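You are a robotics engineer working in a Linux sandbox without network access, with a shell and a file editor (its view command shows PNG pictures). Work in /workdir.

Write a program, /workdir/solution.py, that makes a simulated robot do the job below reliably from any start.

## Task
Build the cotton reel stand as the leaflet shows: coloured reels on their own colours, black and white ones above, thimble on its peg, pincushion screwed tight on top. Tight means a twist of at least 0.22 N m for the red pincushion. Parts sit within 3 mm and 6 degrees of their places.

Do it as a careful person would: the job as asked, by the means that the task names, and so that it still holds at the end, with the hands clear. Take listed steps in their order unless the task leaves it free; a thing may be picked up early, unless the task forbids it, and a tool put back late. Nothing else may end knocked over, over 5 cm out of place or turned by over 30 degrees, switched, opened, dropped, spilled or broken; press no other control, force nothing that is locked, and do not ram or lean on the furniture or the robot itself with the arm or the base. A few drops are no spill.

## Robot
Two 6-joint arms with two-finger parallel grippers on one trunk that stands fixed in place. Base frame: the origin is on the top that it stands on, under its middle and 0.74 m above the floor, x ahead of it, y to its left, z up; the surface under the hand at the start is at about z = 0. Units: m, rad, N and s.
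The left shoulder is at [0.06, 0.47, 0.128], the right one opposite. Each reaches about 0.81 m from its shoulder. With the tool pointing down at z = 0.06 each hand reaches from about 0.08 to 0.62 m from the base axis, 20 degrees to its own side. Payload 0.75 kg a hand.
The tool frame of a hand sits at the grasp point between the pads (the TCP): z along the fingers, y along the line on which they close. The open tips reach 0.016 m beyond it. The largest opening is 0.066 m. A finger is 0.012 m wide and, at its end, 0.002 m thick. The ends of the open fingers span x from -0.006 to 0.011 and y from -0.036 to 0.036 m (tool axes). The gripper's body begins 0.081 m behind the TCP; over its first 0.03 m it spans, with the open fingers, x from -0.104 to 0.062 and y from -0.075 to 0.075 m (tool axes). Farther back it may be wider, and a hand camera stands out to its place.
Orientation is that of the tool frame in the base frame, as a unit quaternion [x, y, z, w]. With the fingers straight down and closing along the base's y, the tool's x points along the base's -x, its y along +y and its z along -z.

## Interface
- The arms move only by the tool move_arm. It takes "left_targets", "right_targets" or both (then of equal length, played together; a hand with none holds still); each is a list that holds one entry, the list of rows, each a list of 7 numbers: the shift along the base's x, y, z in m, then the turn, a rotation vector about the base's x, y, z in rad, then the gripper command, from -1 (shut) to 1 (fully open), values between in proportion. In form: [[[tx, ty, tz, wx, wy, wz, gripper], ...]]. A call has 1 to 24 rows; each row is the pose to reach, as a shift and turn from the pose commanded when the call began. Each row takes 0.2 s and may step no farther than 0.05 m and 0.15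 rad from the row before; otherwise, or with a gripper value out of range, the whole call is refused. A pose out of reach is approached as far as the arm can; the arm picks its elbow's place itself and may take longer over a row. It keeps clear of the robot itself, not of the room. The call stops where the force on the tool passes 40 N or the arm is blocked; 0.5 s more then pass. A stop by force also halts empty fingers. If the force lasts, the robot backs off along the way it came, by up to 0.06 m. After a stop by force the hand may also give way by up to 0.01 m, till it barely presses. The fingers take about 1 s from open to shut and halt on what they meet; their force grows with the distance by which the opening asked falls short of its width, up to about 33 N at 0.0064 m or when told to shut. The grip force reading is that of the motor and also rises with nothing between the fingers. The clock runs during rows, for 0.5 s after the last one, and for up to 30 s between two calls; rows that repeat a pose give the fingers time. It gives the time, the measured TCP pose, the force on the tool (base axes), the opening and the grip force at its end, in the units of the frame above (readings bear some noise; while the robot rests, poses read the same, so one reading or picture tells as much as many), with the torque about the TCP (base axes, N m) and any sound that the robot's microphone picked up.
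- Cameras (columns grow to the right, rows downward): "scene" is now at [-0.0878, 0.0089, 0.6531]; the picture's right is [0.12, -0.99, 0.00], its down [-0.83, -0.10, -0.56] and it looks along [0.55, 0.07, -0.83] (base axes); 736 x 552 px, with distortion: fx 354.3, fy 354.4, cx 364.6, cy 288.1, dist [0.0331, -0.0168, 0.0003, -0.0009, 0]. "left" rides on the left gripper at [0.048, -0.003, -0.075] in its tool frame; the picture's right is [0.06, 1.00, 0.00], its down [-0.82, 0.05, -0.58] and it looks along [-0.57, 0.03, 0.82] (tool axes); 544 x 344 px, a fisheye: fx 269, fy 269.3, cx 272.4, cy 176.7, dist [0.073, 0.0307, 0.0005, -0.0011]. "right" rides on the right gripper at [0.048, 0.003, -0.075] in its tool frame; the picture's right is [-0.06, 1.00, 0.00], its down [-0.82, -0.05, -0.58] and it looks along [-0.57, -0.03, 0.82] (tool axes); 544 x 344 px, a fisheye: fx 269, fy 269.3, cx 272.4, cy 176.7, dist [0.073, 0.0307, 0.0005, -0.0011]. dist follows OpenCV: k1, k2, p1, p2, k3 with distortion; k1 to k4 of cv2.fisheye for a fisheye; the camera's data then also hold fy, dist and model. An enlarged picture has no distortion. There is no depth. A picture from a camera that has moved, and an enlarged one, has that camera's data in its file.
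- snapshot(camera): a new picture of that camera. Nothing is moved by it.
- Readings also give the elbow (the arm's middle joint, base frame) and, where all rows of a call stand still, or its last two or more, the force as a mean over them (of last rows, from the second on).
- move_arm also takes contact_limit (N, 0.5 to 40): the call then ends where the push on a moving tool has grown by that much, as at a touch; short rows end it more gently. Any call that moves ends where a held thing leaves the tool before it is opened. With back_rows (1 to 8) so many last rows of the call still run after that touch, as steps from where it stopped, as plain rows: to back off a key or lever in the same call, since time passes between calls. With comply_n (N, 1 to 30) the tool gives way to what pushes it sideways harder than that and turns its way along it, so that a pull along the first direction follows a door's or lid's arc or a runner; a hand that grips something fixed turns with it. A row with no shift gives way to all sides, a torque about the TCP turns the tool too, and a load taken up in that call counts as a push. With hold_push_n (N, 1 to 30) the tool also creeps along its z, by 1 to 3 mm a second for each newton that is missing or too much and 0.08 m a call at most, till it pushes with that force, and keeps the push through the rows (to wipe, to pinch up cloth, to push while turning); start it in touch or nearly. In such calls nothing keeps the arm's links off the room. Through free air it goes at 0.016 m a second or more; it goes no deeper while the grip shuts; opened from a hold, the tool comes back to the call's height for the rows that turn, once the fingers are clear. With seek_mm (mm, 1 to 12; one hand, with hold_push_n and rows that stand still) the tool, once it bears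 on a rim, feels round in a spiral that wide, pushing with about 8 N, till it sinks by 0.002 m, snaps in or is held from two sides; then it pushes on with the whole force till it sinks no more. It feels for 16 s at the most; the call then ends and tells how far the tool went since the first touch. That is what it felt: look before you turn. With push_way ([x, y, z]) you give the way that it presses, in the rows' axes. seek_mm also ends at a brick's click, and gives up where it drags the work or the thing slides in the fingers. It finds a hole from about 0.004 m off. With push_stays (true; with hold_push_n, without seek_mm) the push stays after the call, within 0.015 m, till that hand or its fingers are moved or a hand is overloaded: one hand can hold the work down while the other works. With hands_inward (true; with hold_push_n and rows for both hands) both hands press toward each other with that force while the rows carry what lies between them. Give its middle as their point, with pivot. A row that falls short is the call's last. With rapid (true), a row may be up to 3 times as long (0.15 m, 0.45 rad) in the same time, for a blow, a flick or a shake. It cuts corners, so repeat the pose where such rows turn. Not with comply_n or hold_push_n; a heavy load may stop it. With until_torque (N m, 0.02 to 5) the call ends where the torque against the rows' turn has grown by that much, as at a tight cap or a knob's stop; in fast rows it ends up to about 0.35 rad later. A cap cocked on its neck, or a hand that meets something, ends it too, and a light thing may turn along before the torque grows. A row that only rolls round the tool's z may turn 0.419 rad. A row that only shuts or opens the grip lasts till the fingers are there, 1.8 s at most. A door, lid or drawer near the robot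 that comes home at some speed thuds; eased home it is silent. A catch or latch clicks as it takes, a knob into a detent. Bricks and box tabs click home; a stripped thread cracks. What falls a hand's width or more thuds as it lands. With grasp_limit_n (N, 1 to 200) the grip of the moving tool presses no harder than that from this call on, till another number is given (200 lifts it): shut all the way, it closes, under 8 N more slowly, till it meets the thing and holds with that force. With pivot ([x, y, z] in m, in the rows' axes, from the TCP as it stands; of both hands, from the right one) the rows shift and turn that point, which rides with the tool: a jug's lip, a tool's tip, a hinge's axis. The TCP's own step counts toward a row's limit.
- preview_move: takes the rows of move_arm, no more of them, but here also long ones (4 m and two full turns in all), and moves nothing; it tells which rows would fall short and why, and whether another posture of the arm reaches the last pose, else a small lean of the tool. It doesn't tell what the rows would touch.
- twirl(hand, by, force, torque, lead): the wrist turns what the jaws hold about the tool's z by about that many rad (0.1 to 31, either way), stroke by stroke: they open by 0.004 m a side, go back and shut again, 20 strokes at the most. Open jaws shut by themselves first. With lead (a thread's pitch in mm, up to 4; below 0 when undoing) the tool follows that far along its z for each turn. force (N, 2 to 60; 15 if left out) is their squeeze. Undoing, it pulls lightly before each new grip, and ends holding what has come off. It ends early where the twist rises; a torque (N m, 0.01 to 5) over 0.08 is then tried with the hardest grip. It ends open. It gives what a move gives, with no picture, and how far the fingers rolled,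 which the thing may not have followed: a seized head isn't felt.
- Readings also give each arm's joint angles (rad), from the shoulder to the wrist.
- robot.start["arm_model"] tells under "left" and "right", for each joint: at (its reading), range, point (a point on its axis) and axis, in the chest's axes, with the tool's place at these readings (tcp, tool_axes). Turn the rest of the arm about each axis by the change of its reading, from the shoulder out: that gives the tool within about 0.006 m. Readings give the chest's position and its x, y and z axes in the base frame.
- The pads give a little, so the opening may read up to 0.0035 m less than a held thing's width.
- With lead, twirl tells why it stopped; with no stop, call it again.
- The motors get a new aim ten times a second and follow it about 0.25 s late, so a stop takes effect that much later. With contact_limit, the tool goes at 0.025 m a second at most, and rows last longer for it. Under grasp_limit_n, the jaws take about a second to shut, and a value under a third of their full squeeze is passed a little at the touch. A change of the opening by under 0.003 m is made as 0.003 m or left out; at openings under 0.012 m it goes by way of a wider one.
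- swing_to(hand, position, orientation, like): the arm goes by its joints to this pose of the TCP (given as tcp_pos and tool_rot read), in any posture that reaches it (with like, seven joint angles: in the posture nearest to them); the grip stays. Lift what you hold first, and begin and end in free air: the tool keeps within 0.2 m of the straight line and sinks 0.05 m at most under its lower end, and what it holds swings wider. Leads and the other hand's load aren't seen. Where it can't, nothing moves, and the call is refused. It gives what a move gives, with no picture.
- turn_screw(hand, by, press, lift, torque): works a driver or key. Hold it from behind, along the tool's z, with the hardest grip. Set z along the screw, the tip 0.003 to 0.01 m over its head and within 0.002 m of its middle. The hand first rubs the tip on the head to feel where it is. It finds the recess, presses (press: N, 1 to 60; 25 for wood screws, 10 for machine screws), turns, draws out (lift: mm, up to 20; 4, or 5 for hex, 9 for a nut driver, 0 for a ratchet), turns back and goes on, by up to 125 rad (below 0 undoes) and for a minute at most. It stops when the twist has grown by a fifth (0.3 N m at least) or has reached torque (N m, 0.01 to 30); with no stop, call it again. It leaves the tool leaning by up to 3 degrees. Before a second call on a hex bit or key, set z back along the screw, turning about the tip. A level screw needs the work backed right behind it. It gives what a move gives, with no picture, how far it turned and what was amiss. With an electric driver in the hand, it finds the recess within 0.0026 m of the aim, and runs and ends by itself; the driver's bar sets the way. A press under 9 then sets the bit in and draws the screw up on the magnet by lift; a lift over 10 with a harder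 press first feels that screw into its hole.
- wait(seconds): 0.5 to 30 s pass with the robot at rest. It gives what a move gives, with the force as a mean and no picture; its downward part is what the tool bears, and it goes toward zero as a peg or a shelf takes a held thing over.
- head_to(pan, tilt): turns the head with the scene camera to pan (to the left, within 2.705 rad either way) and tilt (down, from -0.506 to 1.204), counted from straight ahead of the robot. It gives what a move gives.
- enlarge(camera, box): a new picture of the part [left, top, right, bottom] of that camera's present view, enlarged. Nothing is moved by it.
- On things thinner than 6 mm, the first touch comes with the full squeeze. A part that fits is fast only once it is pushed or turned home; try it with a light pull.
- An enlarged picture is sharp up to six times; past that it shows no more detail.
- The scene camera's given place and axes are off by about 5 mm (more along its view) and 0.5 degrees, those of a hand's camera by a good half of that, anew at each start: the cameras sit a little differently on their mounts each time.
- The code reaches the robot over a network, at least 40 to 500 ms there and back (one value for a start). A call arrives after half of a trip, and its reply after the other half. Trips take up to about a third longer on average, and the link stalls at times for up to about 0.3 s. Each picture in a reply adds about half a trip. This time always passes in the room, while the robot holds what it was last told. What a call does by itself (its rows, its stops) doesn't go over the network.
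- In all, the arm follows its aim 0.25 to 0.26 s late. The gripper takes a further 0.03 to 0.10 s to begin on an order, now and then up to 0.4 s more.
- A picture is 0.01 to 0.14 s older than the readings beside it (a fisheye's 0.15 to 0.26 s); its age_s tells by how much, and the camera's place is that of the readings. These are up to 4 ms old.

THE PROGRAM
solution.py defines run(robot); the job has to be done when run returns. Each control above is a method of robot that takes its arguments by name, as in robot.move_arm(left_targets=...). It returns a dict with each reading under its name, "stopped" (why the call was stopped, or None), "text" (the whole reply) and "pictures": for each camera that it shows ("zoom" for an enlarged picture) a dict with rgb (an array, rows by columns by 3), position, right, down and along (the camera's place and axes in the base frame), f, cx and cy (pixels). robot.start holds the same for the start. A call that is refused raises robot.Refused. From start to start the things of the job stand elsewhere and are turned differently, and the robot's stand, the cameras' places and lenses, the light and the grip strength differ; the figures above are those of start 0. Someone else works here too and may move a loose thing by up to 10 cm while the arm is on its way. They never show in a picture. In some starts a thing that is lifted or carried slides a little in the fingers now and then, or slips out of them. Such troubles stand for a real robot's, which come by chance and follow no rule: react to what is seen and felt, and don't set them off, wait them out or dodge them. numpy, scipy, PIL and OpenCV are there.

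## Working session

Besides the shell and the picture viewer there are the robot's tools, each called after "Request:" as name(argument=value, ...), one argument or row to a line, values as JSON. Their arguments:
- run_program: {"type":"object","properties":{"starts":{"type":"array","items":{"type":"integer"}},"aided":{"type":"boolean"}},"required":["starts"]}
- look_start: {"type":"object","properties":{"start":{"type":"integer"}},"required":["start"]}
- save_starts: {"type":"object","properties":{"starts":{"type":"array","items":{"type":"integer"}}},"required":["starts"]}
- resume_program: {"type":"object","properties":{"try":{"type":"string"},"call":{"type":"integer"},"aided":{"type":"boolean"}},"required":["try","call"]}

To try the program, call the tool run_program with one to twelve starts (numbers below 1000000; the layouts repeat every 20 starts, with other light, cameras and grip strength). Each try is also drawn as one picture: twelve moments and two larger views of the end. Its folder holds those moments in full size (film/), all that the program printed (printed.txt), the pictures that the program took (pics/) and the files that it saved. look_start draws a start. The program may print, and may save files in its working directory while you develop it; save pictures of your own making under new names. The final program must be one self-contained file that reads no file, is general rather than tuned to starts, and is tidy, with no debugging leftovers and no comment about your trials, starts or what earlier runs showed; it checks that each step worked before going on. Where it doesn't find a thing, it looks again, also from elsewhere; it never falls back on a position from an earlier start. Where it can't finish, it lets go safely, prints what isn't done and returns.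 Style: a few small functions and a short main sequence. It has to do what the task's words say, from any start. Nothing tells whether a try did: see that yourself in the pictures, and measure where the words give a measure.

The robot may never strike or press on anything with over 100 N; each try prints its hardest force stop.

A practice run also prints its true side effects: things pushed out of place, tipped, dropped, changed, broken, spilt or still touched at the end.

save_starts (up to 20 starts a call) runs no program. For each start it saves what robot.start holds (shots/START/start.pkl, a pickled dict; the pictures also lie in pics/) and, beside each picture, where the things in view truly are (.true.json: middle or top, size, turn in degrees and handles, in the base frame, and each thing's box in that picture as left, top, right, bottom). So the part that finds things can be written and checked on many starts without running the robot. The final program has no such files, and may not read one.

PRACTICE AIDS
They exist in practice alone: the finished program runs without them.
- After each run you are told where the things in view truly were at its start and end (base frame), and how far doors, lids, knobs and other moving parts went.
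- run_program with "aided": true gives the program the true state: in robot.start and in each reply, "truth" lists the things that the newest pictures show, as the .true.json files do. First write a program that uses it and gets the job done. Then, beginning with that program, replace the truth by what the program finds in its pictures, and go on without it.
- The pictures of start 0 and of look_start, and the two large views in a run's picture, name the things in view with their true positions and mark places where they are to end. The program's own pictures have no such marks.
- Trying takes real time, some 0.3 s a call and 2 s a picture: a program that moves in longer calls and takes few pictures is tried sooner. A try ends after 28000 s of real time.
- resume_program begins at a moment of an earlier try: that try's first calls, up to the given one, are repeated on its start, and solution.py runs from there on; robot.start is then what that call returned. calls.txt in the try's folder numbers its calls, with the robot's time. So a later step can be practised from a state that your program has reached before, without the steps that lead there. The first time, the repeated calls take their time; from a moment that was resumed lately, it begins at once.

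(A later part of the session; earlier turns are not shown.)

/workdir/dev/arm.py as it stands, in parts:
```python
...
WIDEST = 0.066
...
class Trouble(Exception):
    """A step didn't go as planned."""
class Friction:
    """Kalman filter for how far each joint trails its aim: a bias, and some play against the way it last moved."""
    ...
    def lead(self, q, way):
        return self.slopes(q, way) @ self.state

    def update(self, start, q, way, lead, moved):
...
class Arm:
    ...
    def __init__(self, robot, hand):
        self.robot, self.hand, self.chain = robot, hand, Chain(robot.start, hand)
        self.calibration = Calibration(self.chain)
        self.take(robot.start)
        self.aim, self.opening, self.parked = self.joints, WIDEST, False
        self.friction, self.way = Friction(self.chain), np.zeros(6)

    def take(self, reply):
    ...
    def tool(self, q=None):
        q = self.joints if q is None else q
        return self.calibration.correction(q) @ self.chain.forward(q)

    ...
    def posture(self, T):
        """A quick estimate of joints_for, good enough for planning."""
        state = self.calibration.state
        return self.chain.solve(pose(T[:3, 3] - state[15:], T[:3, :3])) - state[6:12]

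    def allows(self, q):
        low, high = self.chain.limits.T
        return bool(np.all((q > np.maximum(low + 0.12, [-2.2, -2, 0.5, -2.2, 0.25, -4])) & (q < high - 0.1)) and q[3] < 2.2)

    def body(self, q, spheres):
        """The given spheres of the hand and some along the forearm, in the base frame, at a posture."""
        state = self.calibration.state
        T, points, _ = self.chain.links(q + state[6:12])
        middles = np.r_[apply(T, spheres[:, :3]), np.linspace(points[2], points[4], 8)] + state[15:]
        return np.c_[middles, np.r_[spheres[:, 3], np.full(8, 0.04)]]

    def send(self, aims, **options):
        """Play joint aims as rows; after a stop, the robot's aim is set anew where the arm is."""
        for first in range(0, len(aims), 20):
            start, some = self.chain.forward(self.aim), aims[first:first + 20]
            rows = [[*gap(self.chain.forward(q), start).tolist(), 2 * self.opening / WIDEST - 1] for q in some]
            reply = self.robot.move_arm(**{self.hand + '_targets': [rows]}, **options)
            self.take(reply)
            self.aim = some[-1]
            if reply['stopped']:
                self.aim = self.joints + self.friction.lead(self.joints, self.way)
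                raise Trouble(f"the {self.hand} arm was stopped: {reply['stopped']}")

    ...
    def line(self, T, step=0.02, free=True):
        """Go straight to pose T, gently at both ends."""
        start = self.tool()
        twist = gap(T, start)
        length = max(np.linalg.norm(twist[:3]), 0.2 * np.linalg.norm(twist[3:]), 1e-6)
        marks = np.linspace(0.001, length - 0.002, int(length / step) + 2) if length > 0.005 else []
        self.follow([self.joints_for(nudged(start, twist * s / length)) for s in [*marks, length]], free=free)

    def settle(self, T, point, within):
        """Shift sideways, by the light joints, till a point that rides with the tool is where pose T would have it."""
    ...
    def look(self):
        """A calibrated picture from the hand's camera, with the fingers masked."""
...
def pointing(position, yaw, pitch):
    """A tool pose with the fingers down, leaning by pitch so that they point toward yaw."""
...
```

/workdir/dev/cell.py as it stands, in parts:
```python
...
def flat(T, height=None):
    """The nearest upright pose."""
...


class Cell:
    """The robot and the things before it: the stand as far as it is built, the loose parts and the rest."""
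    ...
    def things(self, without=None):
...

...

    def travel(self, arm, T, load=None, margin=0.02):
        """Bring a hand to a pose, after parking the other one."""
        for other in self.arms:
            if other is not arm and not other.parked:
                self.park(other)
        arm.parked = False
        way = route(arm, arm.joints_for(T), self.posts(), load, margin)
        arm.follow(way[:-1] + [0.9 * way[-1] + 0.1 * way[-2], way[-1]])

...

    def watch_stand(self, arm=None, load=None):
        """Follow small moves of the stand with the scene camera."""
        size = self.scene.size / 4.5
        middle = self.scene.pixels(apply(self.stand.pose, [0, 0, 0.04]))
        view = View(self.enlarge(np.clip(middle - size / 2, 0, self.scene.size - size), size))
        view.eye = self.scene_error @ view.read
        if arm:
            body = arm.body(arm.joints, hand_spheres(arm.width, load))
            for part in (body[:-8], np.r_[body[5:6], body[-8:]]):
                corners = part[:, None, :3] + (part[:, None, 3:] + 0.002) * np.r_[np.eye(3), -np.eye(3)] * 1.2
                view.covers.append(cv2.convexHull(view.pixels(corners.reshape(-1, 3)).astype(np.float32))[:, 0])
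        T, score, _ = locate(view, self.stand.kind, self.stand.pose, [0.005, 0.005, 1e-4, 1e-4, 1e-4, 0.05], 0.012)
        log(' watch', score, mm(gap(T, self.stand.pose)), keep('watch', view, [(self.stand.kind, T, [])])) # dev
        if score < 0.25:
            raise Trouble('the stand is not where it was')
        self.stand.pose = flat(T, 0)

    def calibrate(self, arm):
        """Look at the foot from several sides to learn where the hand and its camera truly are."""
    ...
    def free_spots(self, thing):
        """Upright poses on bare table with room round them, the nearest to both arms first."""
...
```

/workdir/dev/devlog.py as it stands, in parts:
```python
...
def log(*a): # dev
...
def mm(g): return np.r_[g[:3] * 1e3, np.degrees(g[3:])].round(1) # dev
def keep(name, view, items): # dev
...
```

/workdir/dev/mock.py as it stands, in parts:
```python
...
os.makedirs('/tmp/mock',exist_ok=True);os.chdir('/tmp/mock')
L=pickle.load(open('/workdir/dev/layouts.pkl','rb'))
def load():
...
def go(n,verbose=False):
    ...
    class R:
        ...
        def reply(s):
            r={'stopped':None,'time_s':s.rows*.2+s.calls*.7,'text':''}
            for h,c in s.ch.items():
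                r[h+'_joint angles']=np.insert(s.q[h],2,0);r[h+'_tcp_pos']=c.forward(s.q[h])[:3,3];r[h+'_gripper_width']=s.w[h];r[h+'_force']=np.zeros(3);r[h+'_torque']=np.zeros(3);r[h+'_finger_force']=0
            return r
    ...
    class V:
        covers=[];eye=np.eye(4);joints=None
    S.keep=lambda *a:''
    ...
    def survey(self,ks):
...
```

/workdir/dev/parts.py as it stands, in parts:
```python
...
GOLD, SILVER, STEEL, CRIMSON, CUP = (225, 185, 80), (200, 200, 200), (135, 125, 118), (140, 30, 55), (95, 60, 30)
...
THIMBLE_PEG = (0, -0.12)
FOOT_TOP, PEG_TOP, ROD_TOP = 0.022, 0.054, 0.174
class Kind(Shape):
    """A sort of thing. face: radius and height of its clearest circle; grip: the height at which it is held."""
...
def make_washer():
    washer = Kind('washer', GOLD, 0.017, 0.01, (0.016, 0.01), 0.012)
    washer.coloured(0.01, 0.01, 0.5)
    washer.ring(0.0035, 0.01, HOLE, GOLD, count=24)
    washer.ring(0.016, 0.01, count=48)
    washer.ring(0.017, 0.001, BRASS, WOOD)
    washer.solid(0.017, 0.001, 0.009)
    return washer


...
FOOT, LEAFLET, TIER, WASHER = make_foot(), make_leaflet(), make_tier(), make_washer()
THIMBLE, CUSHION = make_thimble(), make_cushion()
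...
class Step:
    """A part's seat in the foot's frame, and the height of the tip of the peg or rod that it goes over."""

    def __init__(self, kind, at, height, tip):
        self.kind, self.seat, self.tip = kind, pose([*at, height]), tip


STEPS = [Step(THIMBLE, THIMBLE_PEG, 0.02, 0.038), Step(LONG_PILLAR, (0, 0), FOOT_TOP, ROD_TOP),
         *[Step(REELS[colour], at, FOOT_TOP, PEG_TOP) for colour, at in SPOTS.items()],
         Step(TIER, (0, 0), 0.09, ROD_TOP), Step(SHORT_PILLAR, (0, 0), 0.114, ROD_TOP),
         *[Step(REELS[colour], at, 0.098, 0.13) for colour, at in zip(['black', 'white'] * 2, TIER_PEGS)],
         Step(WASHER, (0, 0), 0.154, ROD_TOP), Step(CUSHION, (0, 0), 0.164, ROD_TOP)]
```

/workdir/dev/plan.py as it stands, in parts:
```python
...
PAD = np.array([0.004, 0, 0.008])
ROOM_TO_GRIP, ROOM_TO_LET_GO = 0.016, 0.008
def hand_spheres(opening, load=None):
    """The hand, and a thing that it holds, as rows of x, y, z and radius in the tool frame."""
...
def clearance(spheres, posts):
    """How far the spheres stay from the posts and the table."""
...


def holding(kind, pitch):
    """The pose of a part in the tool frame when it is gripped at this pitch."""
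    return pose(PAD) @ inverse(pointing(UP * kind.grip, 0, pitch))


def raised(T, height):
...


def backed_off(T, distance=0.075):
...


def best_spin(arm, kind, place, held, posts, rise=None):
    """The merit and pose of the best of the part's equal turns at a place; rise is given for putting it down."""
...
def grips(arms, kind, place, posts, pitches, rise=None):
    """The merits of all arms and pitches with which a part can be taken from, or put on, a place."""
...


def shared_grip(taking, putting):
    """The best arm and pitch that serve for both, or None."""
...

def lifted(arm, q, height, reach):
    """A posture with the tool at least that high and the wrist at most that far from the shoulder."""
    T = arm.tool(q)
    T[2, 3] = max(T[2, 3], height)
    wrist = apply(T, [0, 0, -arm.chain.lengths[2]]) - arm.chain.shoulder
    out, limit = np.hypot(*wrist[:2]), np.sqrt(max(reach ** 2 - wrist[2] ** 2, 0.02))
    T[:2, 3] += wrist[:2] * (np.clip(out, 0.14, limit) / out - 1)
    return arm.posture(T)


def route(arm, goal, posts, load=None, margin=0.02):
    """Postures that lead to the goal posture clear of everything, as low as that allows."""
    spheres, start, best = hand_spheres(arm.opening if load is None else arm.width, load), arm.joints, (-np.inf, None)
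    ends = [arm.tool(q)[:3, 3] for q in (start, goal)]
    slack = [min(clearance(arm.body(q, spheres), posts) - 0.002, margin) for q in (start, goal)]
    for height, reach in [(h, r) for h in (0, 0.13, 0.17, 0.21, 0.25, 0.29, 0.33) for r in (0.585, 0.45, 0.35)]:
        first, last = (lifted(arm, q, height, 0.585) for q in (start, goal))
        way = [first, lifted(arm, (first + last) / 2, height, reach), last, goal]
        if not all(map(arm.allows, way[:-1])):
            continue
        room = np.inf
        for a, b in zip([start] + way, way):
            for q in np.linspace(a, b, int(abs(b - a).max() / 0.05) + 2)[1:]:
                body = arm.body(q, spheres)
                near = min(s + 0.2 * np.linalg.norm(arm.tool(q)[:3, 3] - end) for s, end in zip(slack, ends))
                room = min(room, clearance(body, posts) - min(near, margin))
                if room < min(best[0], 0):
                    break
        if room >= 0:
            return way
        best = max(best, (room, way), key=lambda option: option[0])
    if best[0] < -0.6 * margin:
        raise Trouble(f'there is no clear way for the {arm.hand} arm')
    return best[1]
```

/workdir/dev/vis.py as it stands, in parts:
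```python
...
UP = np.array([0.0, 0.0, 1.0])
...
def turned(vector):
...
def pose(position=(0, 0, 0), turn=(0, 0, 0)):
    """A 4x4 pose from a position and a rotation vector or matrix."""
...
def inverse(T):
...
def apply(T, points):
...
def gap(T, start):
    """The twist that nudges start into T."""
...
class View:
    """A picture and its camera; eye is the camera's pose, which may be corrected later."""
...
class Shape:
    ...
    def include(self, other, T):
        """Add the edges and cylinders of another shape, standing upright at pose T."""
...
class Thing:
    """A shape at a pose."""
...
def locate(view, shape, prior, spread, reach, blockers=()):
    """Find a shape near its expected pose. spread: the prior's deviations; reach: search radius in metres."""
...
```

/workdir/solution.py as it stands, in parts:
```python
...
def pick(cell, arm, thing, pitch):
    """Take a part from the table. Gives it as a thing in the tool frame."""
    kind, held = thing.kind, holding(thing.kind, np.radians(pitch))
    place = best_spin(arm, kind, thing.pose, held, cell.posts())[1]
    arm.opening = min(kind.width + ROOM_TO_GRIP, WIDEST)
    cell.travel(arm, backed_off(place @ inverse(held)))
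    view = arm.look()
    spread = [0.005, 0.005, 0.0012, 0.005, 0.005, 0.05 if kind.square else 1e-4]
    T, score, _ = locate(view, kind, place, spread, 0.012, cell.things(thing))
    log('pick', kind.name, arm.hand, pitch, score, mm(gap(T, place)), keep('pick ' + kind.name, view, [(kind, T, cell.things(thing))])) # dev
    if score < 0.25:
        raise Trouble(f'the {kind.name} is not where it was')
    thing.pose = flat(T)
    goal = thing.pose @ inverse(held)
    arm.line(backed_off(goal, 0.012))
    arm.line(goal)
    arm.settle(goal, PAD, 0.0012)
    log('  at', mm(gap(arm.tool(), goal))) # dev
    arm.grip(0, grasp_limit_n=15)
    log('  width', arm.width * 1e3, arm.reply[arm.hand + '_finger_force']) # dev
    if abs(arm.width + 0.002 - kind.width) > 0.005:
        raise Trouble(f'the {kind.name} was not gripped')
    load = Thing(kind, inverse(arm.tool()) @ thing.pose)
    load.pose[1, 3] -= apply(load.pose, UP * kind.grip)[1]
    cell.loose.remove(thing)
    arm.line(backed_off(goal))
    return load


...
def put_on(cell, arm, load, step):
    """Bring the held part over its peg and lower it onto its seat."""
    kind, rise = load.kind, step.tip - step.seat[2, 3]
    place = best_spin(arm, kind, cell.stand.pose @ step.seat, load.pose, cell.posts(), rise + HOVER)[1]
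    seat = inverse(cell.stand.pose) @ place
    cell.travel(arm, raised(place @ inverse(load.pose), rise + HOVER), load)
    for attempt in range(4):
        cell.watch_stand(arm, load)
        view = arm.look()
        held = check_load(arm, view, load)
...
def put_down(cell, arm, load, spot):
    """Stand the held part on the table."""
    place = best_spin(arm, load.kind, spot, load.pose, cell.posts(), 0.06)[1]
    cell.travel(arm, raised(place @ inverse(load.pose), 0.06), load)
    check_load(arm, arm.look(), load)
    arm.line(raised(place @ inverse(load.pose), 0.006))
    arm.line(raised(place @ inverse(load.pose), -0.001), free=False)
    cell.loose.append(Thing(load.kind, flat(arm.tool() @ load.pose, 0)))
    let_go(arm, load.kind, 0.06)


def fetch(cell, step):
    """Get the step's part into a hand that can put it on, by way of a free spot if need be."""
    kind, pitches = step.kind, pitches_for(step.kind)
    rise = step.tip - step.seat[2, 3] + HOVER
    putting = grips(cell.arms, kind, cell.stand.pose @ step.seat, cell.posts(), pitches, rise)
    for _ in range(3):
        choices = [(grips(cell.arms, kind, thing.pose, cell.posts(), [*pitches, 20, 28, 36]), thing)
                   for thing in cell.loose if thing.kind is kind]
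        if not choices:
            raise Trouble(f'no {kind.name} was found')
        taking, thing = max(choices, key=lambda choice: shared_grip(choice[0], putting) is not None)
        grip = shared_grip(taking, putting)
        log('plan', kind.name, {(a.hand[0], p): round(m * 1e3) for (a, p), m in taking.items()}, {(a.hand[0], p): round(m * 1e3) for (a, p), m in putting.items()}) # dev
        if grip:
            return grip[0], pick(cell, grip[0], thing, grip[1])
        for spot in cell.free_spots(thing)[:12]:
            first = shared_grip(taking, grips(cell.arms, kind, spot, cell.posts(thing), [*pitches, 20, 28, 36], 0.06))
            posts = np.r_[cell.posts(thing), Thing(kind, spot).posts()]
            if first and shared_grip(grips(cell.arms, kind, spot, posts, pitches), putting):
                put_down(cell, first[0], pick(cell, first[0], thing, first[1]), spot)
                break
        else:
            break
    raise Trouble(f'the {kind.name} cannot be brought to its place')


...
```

```bash
cd /workdir && python3 - <<'EOF'
import re
def sub(p,a,b,n=1):
    p='/workdir/dev/'+p;s=open(p).read();assert s.count(a)>=1,(p,a);open(p,'w').write(s.replace(a,b) if n==0 else s.replace(a,b,n))
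sub('parts.py',"Kind('washer', GOLD, 0.017, 0.01, (0.016, 0.01), 0.012)","Kind('washer', GOLD, 0.017, 0.01, (0.016, 0.01), 0.0105)")
sub('parts.py',"Step(THIMBLE, THIMBLE_PEG, 0.02, 0.038)","Step(THIMBLE, THIMBLE_PEG, FOOT_TOP, 0.038)")
sub('parts.py',"self.kind, self.seat, self.tip = kind, pose([*at, height]), tip","self.kind, self.seat, self.rise = kind, pose([*at, height]), tip - height")
sub('parts.py',"and the height of the tip of the peg or rod that it goes over","and how far the peg or rod that it goes over rises above that")
sub('arm.py',"""        self.aim, self.opening, self.parked = self.joints, WIDEST, False
        self.friction, self.way = Friction(self.chain), np.zeros(6)
""","""        self.aim, self.opening, self.load, self.parked = self.joints, WIDEST, None, False
        self.friction, self.way = Friction(self.chain), np.zeros(6)
        self.low = np.maximum(self.chain.limits[:, 0] + 0.12, [-2.2, -2, 0.5, -2.2, 0.25, -4])
        self.high = np.minimum(self.chain.limits[:, 1] - 0.1, [2.2, 2, 4, 2.2, 4, 4])
""")
sub('arm.py',"""        low, high = self.chain.limits.T
        return bool(np.all((q > np.maximum(low + 0.12, [-2.2, -2, 0.5, -2.2, 0.25, -4])) & (q < high - 0.1)) and q[3] < 2.2)
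""","""        return bool(np.all((q >= self.low) & (q <= self.high)))
""")
sub('arm.py',"""                self.aim = self.joints + self.friction.lead(self.joints, self.way)
""","""                self.aim = self.joints + self.friction.lead(self.joints, 0 * self.way)
                self.friction.cover[:6, :6] += np.eye(6) * 0.01 ** 2
""")
sub('plan.py',"""    return arm.posture(T)


def route(arm, goal, posts, load=None, margin=0.02):""","""    return np.clip(arm.posture(T), arm.low, arm.high)


def route(arm, goal, posts, margin=0.02):""")
sub('plan.py',"hand_spheres(arm.opening if load is None else arm.width, load)","hand_spheres(arm.width if arm.load else arm.opening, arm.load)")
sub('plan.py',"""        if not all(map(arm.allows, way[:-1])):
            continue
""","")
sub('plan.py',"return pose(PAD) @ inverse(pointing(UP * kind.grip, 0, pitch))","return pose(PAD * [kind is not CUSHION, 1, 1]) @ inverse(pointing(UP * kind.grip, 0, pitch))")
sub('cell.py',"def travel(self, arm, T, load=None, margin=0.02):","def travel(self, arm, T, margin=0.02):")
sub('cell.py',"self.posts(), load, margin)","self.posts(), margin)")
sub('cell.py',"def watch_stand(self, arm=None, load=None):","def watch_stand(self, arm=None):")
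sub('cell.py',"hand_spheres(arm.width, load))","hand_spheres(arm.width, arm.load))")
EOF
cat >> dev/devlog.py <<'EOF'
class Counted: # dev
    def __init__(s, robot): s.r, s.n, s.start, s.Refused = robot, 0, robot.start, robot.Refused # dev
    def __getattr__(s, name): # dev
        def call(**k): # dev
            s.n += 1; r = getattr(s.r, name)(**k) # dev
            if r.get('stopped'): log('STOP', s.n, name, r['stopped']) # dev
            m = [l for l in r.get('text', '').split('\n') if 'sound' in l.lower() or 'microphone' in l.lower()] # dev
            if m: log('SOUND', s.n, m) # dev
            return r # dev
        return call # dev
def _pickler(base, f, robot): # dev
    G = {k: v for k, v in globals().items() if isinstance(v, type) and v.__module__ == View.__module__} # dev
    G.update({'kind ' + k.name: k for k in [FOOT, LEAFLET] + [s.kind for s in STEPS]}, robot=robot) # dev
    ids = {id(v): k for k, v in G.items()} # dev
    class P(base): # dev
        def persistent_id(s, o): return ids.get(id(o)) # dev
        def persistent_load(s, k): return G[k] # dev
    return P(f) # dev
def save_state(cell, i): # dev
    import pickle # dev
    if not hasattr(cell.robot.r, 'rows'): # dev
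        m, cell.map = getattr(cell, 'map', None), None # dev
        sc = cell.scene; rgb, cell.scene.rgb = sc.rgb, None; d = sc.data; sc.data = dict(d, rgb=None) # dev
        for a in cell.arms: a.reply = {k: v for k, v in a.reply.items() if k not in ('pictures', 'truth')} # dev
        with open('state%02d.pkl' % i, 'wb') as f: _pickler(pickle.Pickler, f, cell.robot).dump(cell) # dev
        cell.map = m # dev
    log('== step', i, 'call', cell.robot.n) # dev
def load_state(robot, path): # dev
    import pickle # dev
    with open(path, 'rb') as f: return _pickler(pickle.Unpickler, f, robot).load() # dev
EOF
cat > dev/job.py <<'EOF'
from cell import *


# ---------------------------------------------------------------- handling the parts

HOVER, SQUEEZE = 0.015, 25


def pitches_for(kind):
    return [0, 4, 8, 12, 16] if kind is CUSHION else [20, 10, 0, 28, 36, 44]


def pick(cell, arm, thing, pitch):
    """Take a part from the table."""
    kind, held = thing.kind, holding(thing.kind, np.radians(pitch))
    place = best_spin(arm, kind, thing.pose, held, cell.posts())[1]
    arm.opening = min(kind.width + ROOM_TO_GRIP, WIDEST)
    cell.travel(arm, backed_off(place @ inverse(held)))
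    view = arm.look()
    spread = [0.005, 0.005, 0.0012, 0.005, 0.005, 0.05 if kind.square else 1e-4]
    T, score, _ = locate(view, kind, place, spread, 0.012, cell.things(thing))
    log('pick', kind.name, arm.hand, pitch, score, mm(gap(T, place)), keep('pick ' + kind.name, view, [(kind, T, cell.things(thing))])) # dev
    if score < 0.25:
        raise Trouble(f'the {kind.name} is not where it was')
    thing.pose = flat(T)
    goal = thing.pose @ inverse(held)
    for distance in (0.02, 0.006, 0):
        arm.line(backed_off(goal, distance))
    arm.settle(goal, PAD, 0.0015)
    log('  at', mm(gap(arm.tool(), goal))) # dev
    arm.grip(0, grasp_limit_n=SQUEEZE)
    log('  width', arm.width * 1e3, arm.reply[arm.hand + '_finger_force']) # dev
    if abs(arm.width + 0.002 - kind.width) > 0.005:
        raise Trouble(f'the {kind.name} was not gripped')
    arm.load = Thing(kind, inverse(arm.tool()) @ thing.pose)
    arm.load.pose[1, 3] -= apply(arm.load.pose, UP * kind.grip)[1]
    cell.loose.remove(thing)
    arm.line(backed_off(goal))


def check_load(arm, view):
    """See how the part sits in the fingers, where it may have slid. Gives it as a thing in the base frame."""
    load, eye = arm.load, view.eye
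    view.eye = inverse(arm.tool()) @ eye
    firm = locate(view, load.kind, load.pose, [0.0015, 0.001, 0.0015, 0.02, 0.03, 0.02], 0.003)
    slid = locate(view, load.kind, load.pose, [0.008, 0.001, 0.008, 0.03, 0.2, 0.03], 0.015)
    T, score, _ = slid if slid[1] > firm[1] + 0.08 else firm
    log('  load', firm[1], slid[1], mm(gap(T, load.pose)), 'w', arm.width * 1e3) # dev
    view.eye = eye
    if score < 0.2:
        log('  ', keep('lost ' + load.kind.name, view, [(load.kind, arm.tool() @ T, [])])) # dev
        raise Trouble(f'the {load.kind.name} is not seen in the hand')
    load.pose = T
    return Thing(load.kind, arm.tool() @ T)


def aim_at(cell, arm, seat):
    """The seat as it lies from the hand, found in one picture with the held part."""
    cell.watch_stand(arm)
    view = arm.look()
    held = check_load(arm, view)
    spread = [0.001, 0.001, 0.0007, 0.002, 0.002, 0.01]
    stand, score, _ = locate(view, cell.stand.kind, cell.stand.pose, spread, 0.002, [held])
    log('  stand', score, mm(gap(stand @ seat, cell.stand.pose @ seat)), keep('put ' + held.kind.name, view, [(held.kind, held.pose, []), (cell.stand.kind, stand, [held])])) # dev
    return flat((stand if score > 0.25 else cell.stand.pose) @ seat)


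def height_over(arm, place):
    return (arm.tool() @ arm.load.pose)[2, 3] - place[2, 3]


def line_up(arm, place, height):
    """Bring the held part's underside to just above this height over the place."""
    goal = place @ inverse(arm.load.pose)
    for more in (0.009, 0.004):
        arm.line(raised(goal, height + more))
    arm.settle(raised(goal, height), arm.load.pose[:3, 3], 0.0007)
    log('  over', mm(gap(arm.tool() @ arm.load.pose, raised(place, height)))) # dev


def slide_down(arm, place, rise):
    """Lower the held part along its peg, stage by stage. Says whether it got to its seat."""
    goal = place @ inverse(arm.load.pose)
    for height in np.linspace(rise, -0.001, int(rise / 0.024) + 2)[1:]:
        arm.line(raised(goal, height), 0.005, free=False)
        log('  down', mm(gap(arm.tool() @ arm.load.pose, raised(place, height))), np.array(arm.reply[arm.hand + '_force'])) # dev
        if height_over(arm, place) > height + 0.01:
            return False
    if height_over(arm, place) > 0.0015:
        arm.line(raised(goal, -0.003 - height_over(arm, place)), 0.005, free=False)
    check_load(arm, arm.look())
    log('  seat', mm(gap(arm.tool() @ arm.load.pose, place))) # dev
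    return height_over(arm, place) < 0.004


def put_on(cell, arm, step):
    """Bring the held part over its peg and lower it onto its seat."""
    place = best_spin(arm, step.kind, cell.stand.pose @ step.seat, arm.load.pose, cell.posts(), step.rise + HOVER)[1]
    if place is None:
        raise Trouble(f'the {step.kind.name} is held askew')
    seat = inverse(cell.stand.pose) @ place
    cell.travel(arm, raised(place @ inverse(arm.load.pose), step.rise + HOVER))
    for attempt in range(6):
        place = aim_at(cell, arm, seat)
        feel = pose(turned(UP * 2.4 * attempt)[0] * 0.0012 * (attempt > 1))
        line_up(arm, place @ feel, step.rise)
        if step.kind is CUSHION or slide_down(arm, place @ feel, step.rise):
            return place
        arm.line(raised(place @ inverse(arm.load.pose), step.rise + HOVER), 0.01, free=False)
    raise Trouble(f'the {step.kind.name} does not go on')


def let_go(cell, arm):
    """Open the fingers as far as there is room and lift them off the part. Gives the part as it then stands."""
    part = Thing(arm.load.kind, flat(arm.tool() @ arm.load.pose))
    openings = [min(part.kind.width + more, WIDEST) for more in (0.024, 0.018, 0.013, ROOM_TO_LET_GO)]
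    arm.grip(next((w for w in openings if clearance(arm.body(arm.joints, hand_spheres(w)), cell.posts()) > 0.003), openings[-1]))
    arm.load = None
    arm.line(raised(arm.tool(), 0.035), 0.01)
    view = arm.look()
    spread = [0.002, 0.002, 0.002, 0.01, 0.01, 0.05 if part.kind.square else 1e-3]
    T, score, _ = locate(view, part.kind, part.pose, spread, 0.005, cell.things())
    log('  check', score, mm(gap(T, part.pose)), 'open', arm.opening * 1e3, keep('check ' + part.kind.name, view, [(part.kind, T, cell.things())])) # dev
    if score < 0.2:
        raise Trouble(f'the {part.kind.name} did not stay')
    part.pose = flat(T)
    return part


def put_down(cell, arm, spot):
    """Stand the held part on the table."""
    place = best_spin(arm, arm.load.kind, spot, arm.load.pose, cell.posts(), 0.06)[1]
    cell.travel(arm, raised(place @ inverse(arm.load.pose), 0.04))
    check_load(arm, arm.look())
    line_up(arm, place, 0.002)
    arm.line(raised(place @ inverse(arm.load.pose), -0.002), 0.005, free=False)
    log('  put down', mm(gap(arm.tool() @ arm.load.pose, place))) # dev
    part = let_go(cell, arm)
    cell.loose.append(Thing(part.kind, flat(part.pose, 0)))


def fetch(cell, step):
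    """Get the step's part into a hand that can put it on, by way of a free spot if need be."""
    kind, pitches = step.kind, pitches_for(step.kind)
    putting = grips(cell.arms, kind, cell.stand.pose @ step.seat, cell.posts(), pitches, step.rise + HOVER)
    for _ in range(3):
        choices = [(grips(cell.arms, kind, thing.pose, cell.posts(), [*pitches, 20, 28, 36]), thing)
                   for thing in cell.loose if thing.kind is kind]
        if not choices:
            raise Trouble(f'no {kind.name} was found')
        taking, thing = max(choices, key=lambda choice: shared_grip(choice[0], putting) is not None)
        grip = shared_grip(taking, putting)
        if grip:
            pick(cell, grip[0], thing, grip[1])
            return grip[0]
        for spot in cell.free_spots(thing)[:12]:
            first = shared_grip(taking, grips(cell.arms, kind, spot, cell.posts(thing), [*pitches, 20, 28, 36], 0.06))
            posts = np.r_[cell.posts(thing), Thing(kind, spot).posts()]
            if first and shared_grip(grips(cell.arms, kind, spot, posts, pitches), putting):
                pick(cell, first[0], thing, first[1])
                put_down(cell, first[0], spot)
                break
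        else:
            break
    raise Trouble(f'the {kind.name} cannot be brought to its place')


def fit_part(cell, step):
    arm = fetch(cell, step)
    place = put_on(cell, arm, step)
    if step.kind is CUSHION:
        return screw(cell, arm, place)
    part = let_go(cell, arm)
    if np.linalg.norm(part.pose[:3, 3] - place[:3, 3]) > 0.006:
        raise Trouble(f'the {step.kind.name} is off its seat')
    seat = step.seat.copy()
    if step.kind.square:
        seat[:3, :3] = (inverse(cell.stand.pose) @ part.pose)[:3, :3]
        cell.twist = pose(turn=UP * ((gap(seat, pose())[5] + np.pi / 4) % (np.pi / 2) - np.pi / 4))
        log('  twist', mm(gap(cell.twist, pose()))) # dev
    cell.stand.kind.include(step.kind, seat)
    if step.rise + HOVER > 0.05:
        arm.line(raised(arm.tool(), step.rise - 0.035 + HOVER))


def screw(cell, arm, place):
    save_state(cell, 18) # dev


def run(robot):
    robot = Counted(robot) # dev
    cell = Cell(robot)
    try:
        cell.survey([step.kind for step in STEPS])
        for arm in cell.arms:
            cell.calibrate(arm)
        for step in STEPS:
            save_state(cell, STEPS.index(step)) # dev
            if step.seat[2, 3] == 0.098:
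                step.seat = cell.twist @ step.seat
            fit_part(cell, step)
    except Trouble as trouble:
        log('TROUBLE', trouble) # dev
        print(trouble)
EOF
python3 - <<'EOF'
p='/workdir/dev/mock.py';s=open(p).read()
s=s.replace("covers=[];eye=np.eye(4);joints=None","covers=[];joints=None\n        def __init__(s): s.eye=np.eye(4)")
open(p,'w').write(s)
EOF
python3 dev/build.py job && (python3 dev/mock.py 0 1 2 3 4 100 101 102 103 104 & python3 dev/mock.py 5 6 7 8 9 105 106 107 108 109; wait) 2>&1 | cut -c1-200 | head -30
```

```text
built 1273 lines
0 cpu 15 robot 635 calls 308 thi:l20 lon:r36 yel:l28 gre:l20 gre:r20 tea:r28 blu:l20 pur:l20 pin:l20 red:l20 ora:r20 tie:r10 tie:l20 sho:r28 bla:l20 whi:l20 bla:l20 whi:r20 was:l20 pin:r8 pin:l16
5 cpu 15 robot 611 calls 295 thi:l20 lon:r36 yel:l10 gre:l10 tea:r28 blu:l20 pur:l20 pin:l20 red:l20 ora:r20 tie:r10 tie:l10 sho:r28 bla:l20 whi:l20 bla:l20 whi:r20 was:l20 pin:r0 pin:l8
1 cpu 13 robot 554 calls 272 thi:l20 lon:l36 yel:r20 gre:r28 tea:r20 blu:r10 pur:l20 pin:l20 red:l20 ora:r20 tie:r10 sho:r20 bla:r20 whi:l20 bla:l20 whi:r20 was:l20 pin:r0
6 cpu 15 robot 582 calls 278 thi:l20 lon:r28 yel:l44 gre:r28 tea:r20 blu:l20 pur:l20 pin:l20 red:l20 ora:r20 tie:r20 sho:r20 bla:l20 whi:l20 bla:l20 whi:r20 was:l20 pin:r8
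2 cpu 15 robot 577 calls 281 thi:l20 lon:r36 yel:l20 gre:l20 tea:r36 blu:r20 pur:l20 pin:l20 red:l10 ora:r20 tie:r20 sho:l20 bla:l20 whi:l20 bla:r20 whi:r20 was:l20 pin:r16
7 cpu 15 robot 558 calls 269 thi:l20 lon:r28 yel:l20 gre:r20 tea:r20 blu:l20 pur:l20 pin:l20 red:l20 ora:r20 tie:r20 sho:l20 bla:l20 whi:l28 bla:l20 whi:l20 was:l20 pin:r16
8 cpu 14 robot 574 calls 280 thi:l20 lon:r28 yel:r20 gre:l20 gre:r20 tea:r20 blu:l20 pur:l20 pin:l20 red:l20 ora:r20 tie:r10 sho:r20 bla:r20 whi:l20 bla:l20 whi:r20 was:l28 pin:r0
3 cpu 16 robot 584 calls 278 thi:l20 lon:r28 yel:l10 gre:l44 tea:r20 blu:l20 pur:l20 pin:l20 red:l20 ora:r20 tie:r20 sho:r20 bla:l20 whi:l20 bla:l20 whi:r36 was:l20 pin:r12
4 cpu 13 robot 566 calls 279 thi:r20 lon:r28 yel:r20 gre:l20 gre:r20 tea:r20 blu:l20 pur:l20 pin:l20 red:l20 ora:r20 tie:r20 sho:r20 bla:l36 whi:l28 bla:l20 whi:r20 was:l28 pin:r8
9 cpu 16 robot 556 calls 278 thi:r20 lon:r36 yel:r20 gre:r20 tea:r20 blu:l20 pur:l20 pin:l20 red:l20 ora:r20 tie:r10 sho:r20 bla:l36 whi:r10 bla:l20 whi:l20 whi:r20 was:r20 pin:r0
100 cpu 17 robot 666 calls 320 thi:r20 lon:l36 yel:r20 gre:r20 tea:l28 blu:r20 blu:l20 pur:r28 pin:r20 red:r20 ora:r20 tie:l10 tie:r20 sho:l28 bla:r20 whi:r20 bla:r20 whi:l20 whi:r20 was:r20 pin:l8 pi
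105 cpu 20 robot 623 calls 297 thi:r20 lon:l36 yel:r20 gre:r20 tea:l28 blu:r10 pur:r10 pin:r20 red:r20 ora:r20 tie:l10 tie:r20 sho:l28 bla:r20 whi:r10 bla:r20 whi:l44 was:r20 pin:l0 pin:r8
101 cpu 16 robot 558 calls 271 thi:r20 lon:r36 yel:r20 gre:r20 tea:l20 blu:l20 pur:r44 pin:r20 red:r20 ora:l20 tie:l10 sho:l20 bla:l20 whi:r20 bla:r36 whi:l20 was:r20 pin:l0
106 cpu 17 robot 580 calls 280 thi:r20 lon:l28 yel:r20 gre:r20 tea:l20 blu:l20 pur:r44 pin:r20 red:r20 ora:r20 tie:l20 sho:l20 bla:r20 whi:r20 bla:r36 whi:l20 was:r20 pin:l8
102 cpu 15 robot 583 calls 280 thi:r20 lon:l36 yel:r20 gre:r20 tea:l36 blu:r20 pur:r20 pin:l36 red:r10 ora:l20 tie:l20 sho:r20 bla:r20 whi:r20 bla:l20 whi:l20 was:r20 pin:l16
107 cpu 15 robot 563 calls 274 thi:r20 lon:l28 yel:r20 gre:r20 tea:l20 blu:r0 pur:r20 pin:r20 red:r20 ora:l20 tie:l20 sho:r20 bla:r20 whi:l20 bla:r20 whi:r20 was:r20 pin:l16
103 cpu 15 robot 564 calls 276 thi:r20 lon:l28 yel:r20 gre:r20 tea:l20 blu:l20 pur:r10 pin:l20 red:r20 ora:l20 tie:l20 sho:l20 bla:l20 whi:r20 bla:r20 whi:r20 was:r20 pin:l12
108 cpu 17 robot 578 calls 282 thi:r20 lon:l28 yel:r20 gre:r20 tea:l20 blu:l44 pur:r20 pur:l20 pin:l20 red:r20 ora:l20 tie:l10 sho:l20 bla:l20 whi:l20 bla:l20 whi:r20 was:r28 pin:l0
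104 cpu 15 robot 566 calls 273 thi:l20 lon:l28 yel:r36 gre:r20 tea:l20 blu:l28 pur:l20 pin:r28 red:r20 ora:l20 tie:l20 sho:l20 bla:r28 whi:l20 bla:l44 whi:r20 was:r28 pin:l8
109 cpu 15 robot 582 calls 282 thi:l20 lon:l36 yel:r20 gre:r20 tea:l20 blu:r20 blu:l20 pur:l36 pin:l20 red:r20 ora:l20 tie:l10 sho:l20 bla:r28 whi:l20 bla:l20 whi:r20 was:l20 pin:l0
```

Request:
run_program(
  starts=[3,0,8,13],
)

```text
start 3: the program ran to its end; ended at 405 s after 217 calls; force stops 0; side effects: none; picture: runs/012_start3/film.png
truly, at the start (base frame, m): reel stand foot middle [0.306, 0.0, 0.087], turned -90.0 degrees; red cotton reel middle [0.281, 0.175, 0.021], turned -171.0 degrees; orange cotton reel middle [0.364, -0.142, 0.021], turned -3.0 degrees; yellow cotton reel middle [0.422, 0.317, 0.021], turned 108.0 degrees; green cotton reel middle [0.312, 0.374, 0.021], turned -179.0 degrees; teal cotton reel middle [0.462, -0.118, 0.021], turned -52.0 degrees; blue cotton reel middle [0.131, -0.072, 0.021], turned 144.0 degrees; purple cotton reel middle [0.237, 0.403, 0.021], turned 77.0 degrees; pink cotton reel middle [0.107, 0.165, 0.021], turned -46.0 degrees; white cotton reel middle [0.478, 0.103, 0.021], turned -116.0 degrees; black cotton reel middle [0.196, 0.131, 0.021], turned 95.0 degrees; white cotton reel middle [0.107, 0.223, 0.021], turned -172.0 degrees; black cotton reel middle [0.111, 0.328, 0.021], turned 24.0 degrees; silver thimble middle [0.383, 0.164, 0.012], turned 108.0 degrees; long turned pillar middle [0.465, -0.317, 0.034], turned 87.0 degrees; round tier middle [0.182, -0.312, 0.02], turned -94.0 degrees
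truly, at the end (base frame, m): reel stand foot middle [0.305, 0.0, 0.087], turned -90.0 degrees; red cotton reel middle [0.281, 0.175, 0.021], turned -171.0 degrees; orange cotton reel middle [0.364, -0.142, 0.021], turned -3.0 degrees; yellow cotton reel middle [0.324, -0.073, 0.043], turned 144.0 degrees; green cotton reel middle [0.377, -0.053, 0.043], turned -123.0 degrees; teal cotton reel middle [0.399, -0.001, 0.043], turned 1.0 degrees; blue cotton reel middle [0.377, 0.053, 0.043], turned 174.0 degrees; purple cotton reel middle [0.325, 0.074, 0.043], turned 47.0 degrees; pink cotton reel middle [0.166, 0.161, 0.015], turned 125.0 degrees; white cotton reel middle [0.478, 0.103, 0.021], turned -116.0 degrees; black cotton reel middle [0.196, 0.131, 0.021], turned 95.0 degrees; white cotton reel middle [0.105, 0.226, 0.021], turned -175.0 degrees; black cotton reel middle [0.111, 0.328, 0.021], turned 24.0 degrees; silver thimble middle [0.205, 0.0, 0.034], turned 81.0 degrees; long turned pillar middle [0.324, 0.001, 0.056], turned 134.0 degrees; round tier middle [0.182, -0.312, 0.02], turned -94.0 degrees
the left arm was stopped: stopped in row 7 (left hand): the held thing left the tool; the commanded pose is now the measured one

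start 0: the program ran to its end; ended at 447 s after 284 calls; force stops 0; side effects: none; picture: runs/012_start0/film.png
truly, at the start (base frame, m): reel stand foot middle [0.391, 0.033, 0.087], turned -102.0 degrees; red cotton reel middle [0.508, 0.268, 0.021], turned 13.0 degrees; orange cotton reel middle [0.145, -0.08, 0.021], turned -51.0 degrees; yellow cotton reel middle [0.291, 0.26, 0.021], turned -156.0 degrees; green cotton reel middle [0.289, 0.413, 0.021], turned -131.0 degrees; teal cotton reel middle [0.358, -0.214, 0.021], turned -87.0 degrees; blue cotton reel middle [0.463, 0.389, 0.021], turned 77.0 degrees; purple cotton reel middle [0.366, 0.406, 0.021], turned -116.0 degrees; pink cotton reel middle [0.202, 0.334, 0.021], turned -28.0 degrees; white cotton reel middle [0.407, -0.233, 0.021], turned -88.0 degrees; black cotton reel middle [0.371, 0.342, 0.021], turned -131.0 degrees; white cotton reel middle [0.149, 0.254, 0.021], turned -8.0 degrees; black cotton reel middle [0.626, 0.316, 0.021], turned 108.0 degrees; silver thimble middle [0.457, 0.258, 0.012], turned 74.0 degrees; long turned pillar middle [0.466, -0.192, 0.034], turned -172.0 degrees; round tier middle [0.159, -0.286, 0.02], turned -8.0 degrees
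truly, at the end (base frame, m): reel stand foot middle [0.391, 0.033, 0.087], turned -102.0 degrees; red cotton reel middle [0.336, 0.045, 0.043], turned -2.0 degrees; orange cotton reel middle [0.347, -0.012, 0.043], turned -78.0 degrees; yellow cotton reel middle [0.395, -0.044, 0.043], turned -121.0 degrees; green cotton reel middle [0.451, -0.034, 0.043], turned 143.0 degrees; teal cotton reel middle [0.482, 0.015, 0.043], turned -65.0 degrees; blue cotton reel middle [0.471, 0.07, 0.043], turned 20.0 degrees; purple cotton reel middle [0.425, 0.102, 0.043], turned -143.0 degrees; pink cotton reel middle [0.368, 0.091, 0.043], turned -29.0 degrees; black cotton reel middle [0.371, 0.342, 0.021], turned -131.0 degrees; white cotton reel middle [0.149, 0.254, 0.021], turned -8.0 degrees; black cotton reel middle [0.626, 0.316, 0.021], turned 108.0 degrees; silver thimble middle [0.293, 0.053, 0.034], turned 48.0 degrees; long turned pillar middle [0.41, 0.028, 0.056], turned -165.0 degrees; round tier middle [0.189, -0.169, 0.02], turned -4.0 degrees; short turned pillar middle [0.404, -0.164, 0.02], turned -105.0 degrees
the right arm was stopped: stopped in row 7 (right hand): the held thing left the tool; the commanded pose is now the measured one

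start 8: the program ran to its end; ended at 602 s after 391 calls; force stops 0; side effects: stand reel10 is still touched; picture: runs/012_start8/film.png
truly, at the start (base frame, m): reel stand foot middle [0.307, -0.082, 0.087], turned -91.0 degrees; red cotton reel middle [0.27, 0.239, 0.021], turned 101.0 degrees; orange cotton reel middle [0.302, -0.278, 0.021], turned -106.0 degrees; yellow cotton reel middle [0.093, 0.157, 0.021], turned 141.0 degrees; green cotton reel middle [0.02, 0.272, 0.021], turned 15.0 degrees; teal cotton reel middle [0.395, -0.239, 0.021], turned 23.0 degrees; blue cotton reel middle [0.095, 0.262, 0.021], turned -65.0 degrees; purple cotton reel middle [0.165, 0.258, 0.021], turned 23.0 degrees; pink cotton reel middle [0.352, 0.066, 0.021], turned -73.0 degrees; white cotton reel middle [0.194, -0.229, 0.021], turned 83.0 degrees; black cotton reel middle [0.09, 0.019, 0.021], turned 17.0 degrees; white cotton reel middle [0.144, 0.333, 0.021], turned 12.0 degrees; black cotton reel middle [0.187, 0.078, 0.021], turned -119.0 degrees; silver thimble middle [0.38, 0.146, 0.012], turned 136.0 degrees; long turned pillar middle [0.065, -0.223, 0.034], turned -133.0 degrees; round tier middle [0.251, -0.418, 0.02], turned 99.0 degrees
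truly, at the end (base frame, m): reel stand foot middle [0.307, -0.082, 0.087], turned -91.0 degrees; red cotton reel middle [0.252, -0.081, 0.043], turned 69.0 degrees; orange cotton reel middle [0.273, -0.134, 0.043], turned -83.0 degrees; yellow cotton reel middle [0.325, -0.157, 0.043], turned 95.0 degrees; green cotton reel middle [0.377, -0.136, 0.043], turned 24.0 degrees; teal cotton reel middle [0.401, -0.084, 0.043], turned 81.0 degrees; blue cotton reel middle [0.38, -0.031, 0.043], turned -61.0 degrees; purple cotton reel middle [0.328, -0.009, 0.043], turned 10.0 degrees; pink cotton reel middle [0.275, -0.029, 0.043], turned -73.0 degrees; white cotton reel middle [0.194, -0.229, 0.021], turned 83.0 degrees; black cotton reel middle [0.09, 0.019, 0.021], turned 17.0 degrees; white cotton reel middle [0.352, -0.054, 0.165], turned -108.0 degrees; black cotton reel middle [0.35, -0.112, 0.121], turned -75.0 degrees; silver thimble middle [0.207, -0.081, 0.034], turned 105.0 degrees; long turned pillar middle [0.326, -0.082, 0.056], turned -159.0 degrees; round tier middle [0.327, -0.082, 0.11], turned 174.0 degrees
the white reel does not go on

start 13: the program ran to its end; ended at 228 s after 156 calls; force stops 0; side effects: none; picture: runs/012_start13/film.png
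truly, at the start (base frame, m): reel stand foot middle [0.217, -0.123, 0.087], turned 93.0 degrees; red cotton reel middle [0.25, 0.316, 0.021], turned 88.0 degrees; orange cotton reel middle [0.25, -0.305, 0.021], turned 14.0 degrees; yellow cotton reel middle [0.454, 0.176, 0.021], turned -140.0 degrees; green cotton reel middle [0.326, 0.19, 0.021], turned 141.0 degrees; teal cotton reel middle [0.143, -0.283, 0.021], turned -67.0 degrees; blue cotton reel middle [0.109, 0.187, 0.021], turned -46.0 degrees; purple cotton reel middle [0.213, 0.179, 0.021], turned 178.0 degrees; pink cotton reel middle [0.402, 0.002, 0.021], turned -163.0 degrees; white cotton reel middle [0.417, -0.276, 0.021], turned -146.0 degrees; black cotton reel middle [0.355, 0.276, 0.021], turned 82.0 degrees; white cotton reel middle [0.465, 0.1, 0.021], turned 5.0 degrees; black cotton reel middle [0.163, 0.1, 0.021], turned -111.0 degrees; silver thimble middle [0.511, 0.19, 0.012], turned -38.0 degrees; long turned pillar middle [0.511, -0.41, 0.034], turned 119.0 degrees; round tier middle [0.32, -0.443, 0.02], turned -134.0 degrees
truly, at the end (base frame, m): reel stand foot middle [0.217, -0.123, 0.087], turned 93.0 degrees; red cotton reel middle [0.25, 0.316, 0.021], turned 88.0 degrees; orange cotton reel middle [0.25, -0.305, 0.021], turned 14.0 degrees; yellow cotton reel middle [0.194, -0.05, 0.043], turned 179.0 degrees; green cotton reel middle [0.142, -0.074, 0.043], turned 106.0 degrees; teal cotton reel middle [0.124, -0.129, 0.043], turned -63.0 degrees; blue cotton reel middle [0.109, 0.187, 0.021], turned -46.0 degrees; purple cotton reel middle [0.213, 0.179, 0.021], turned 178.0 degrees; pink cotton reel middle [0.402, 0.002, 0.021], turned -163.0 degrees; white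 cotton reel middle [0.417, -0.276, 0.021], turned -146.0 degrees; black cotton reel middle [0.355, 0.276, 0.021], turned 82.0 degrees; white cotton reel middle [0.465, 0.1, 0.021], turned 5.0 degrees; black cotton reel middle [0.163, 0.1, 0.021], turned -111.0 degrees; silver thimble middle [0.318, -0.116, 0.034], turned -89.0 degrees; long turned pillar middle [0.197, -0.124, 0.056], turned -174.0 degrees; round tier middle [0.32, -0.443, 0.02], turned -134.0 degrees
there is no clear way for the right arm
```

```bash
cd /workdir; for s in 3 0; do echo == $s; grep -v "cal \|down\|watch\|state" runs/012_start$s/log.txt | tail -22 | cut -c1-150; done
```

```text
== 3
 241   load 0.72 0.72 [-1.1 -0.4 -0.8  0.2 -0.2 -0.1] w 30.50
 241   stand 0.59 [ 0.   0.1 -0.4 -0.  -0.   0.1] k040
 247   over [ 1.2 -0.8  1.2  0.2 -0.9 -0.4]
 254   load 0.73 0.73 [ 0.1 -0.1 -0.  -0.  -0.2  0. ] w 30.50
 254   seat [ 0.2 -0.5  0.6 -0.  -0.3 -0.4]
 257   check 0.73 [ 0.2  0.1 -2.5 -0.1 -0.1  0. ] open 56.00 k041
 257 == step 6 call 187
 261 pick purple reel left 20 0.72 [ 0.1 -0.2 -2.4 -0.  -0.1  0. ] k042
 263   at [ 0.5  0.3  1.  -0.1 -0.1  0.1]
 264   width 29.30 26.80
 270   load 0.71 0.71 [-1.9 -0.3 -0.4 -0.1 -0.1  0.1] w 29.30
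 270   stand 0.61 [-0.3 -0.   0.1 -0.  -0.1  0.1] k044
 277   over [-0.2 -0.8  4.2 -0.3 -0.1  0.3]
 290   load 0.75 0.75 [-0.1  0.2  0.3 -0.2 -0.9  0.1] w 29.30
 290   seat [ 0.8 -1.2 -1.1 -1.1 -0.7  0. ]
 294   check 0.74 [-0.1  0.3 -1.  -0.1 -0.1 -0. ] open 56.00 k045
 294 == step 7 call 210
 297 pick pink reel left 20 0.55 [ 0.1 -1.8 -1.4 -0.  -0.   0. ] k046
 300   at [ 0.5  0.   0.3  0.1 -0.   0.1]
 301   width 29.30 27.10
 303 STOP 217 move_arm stopped in row 7 (left hand): the held thing left the tool; the commanded pose is now the measured one
 303 TROUBLE the left arm was stopped: stopped in row 7 (left hand): the held thing left the tool; the commanded pose is now the measured one
== 0
 292   load 0.75 0.76 [-0.4 -1.4 -2.   0.2 -0.1 -0.1] w 29.50
 292   stand 0.53 [-0.5  0.1  0.1  0.  -0.1  0.1] k051
 296   over [-0.4 -0.3 -0.8  0.1  0.1  0.3]
 304   load 0.82 0.82 [-0.5  0.3 -0.6  0.1 -0.2 -0. ] w 29.50
 304   seat [ 1.1  0.  -0.3 -0.3 -0.4 -0.3]
 308   check 0.75 [-0.5 -0.6 -2.  -0.1 -0.1  0. ] open 40.00 k052
 308 == step 9 call 251
 313 pick orange reel right 20 0.66 [ 0.1  1.8 -1.3  0.1  0.   0. ] k053
 315   at [ 0.4  0.7  0.6 -0.2  0.1 -0.4]
 316   width 30.60 22.20
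 321   load 0.79 0.79 [-0.6 -0.1 -1.  -0.  -0.2  0. ] w 30.60
 321   stand 0.54 [ 0.2 -0.  -0.2  0.   0.   0.1] k055
 325   over [ 0.6  0.4  6.5  0.3 -0.4  0.1]
 339   load 0.78 0.78 [ 0.6  0.3  0.   0.   0.3 -0. ] w 30.60
 339   seat [ 0.4  1.4 -0.9  0.7 -0.6  0.3]
 344   check 0.70 [ 0.2  0.2 -1.   0.2 -0.2  0. ] open 56.00 k056
 344 == step 10 call 276
 347 pick tier right 10 0.66 [ 1.  -1.1  0.4  0.  -0.   0.2] k057
 350   at [ 0.3 -0.8  0.2 -0.1 -0.1 -0.4]
 351   width 26.00 22.40
 353 STOP 284 move_arm stopped in row 7 (right hand): the held thing left the tool; the commanded pose is now the measured one
 353 TROUBLE the right arm was stopped: stopped in row 7 (right hand): the held thing left the tool; the commanded pose is now the measured one
```

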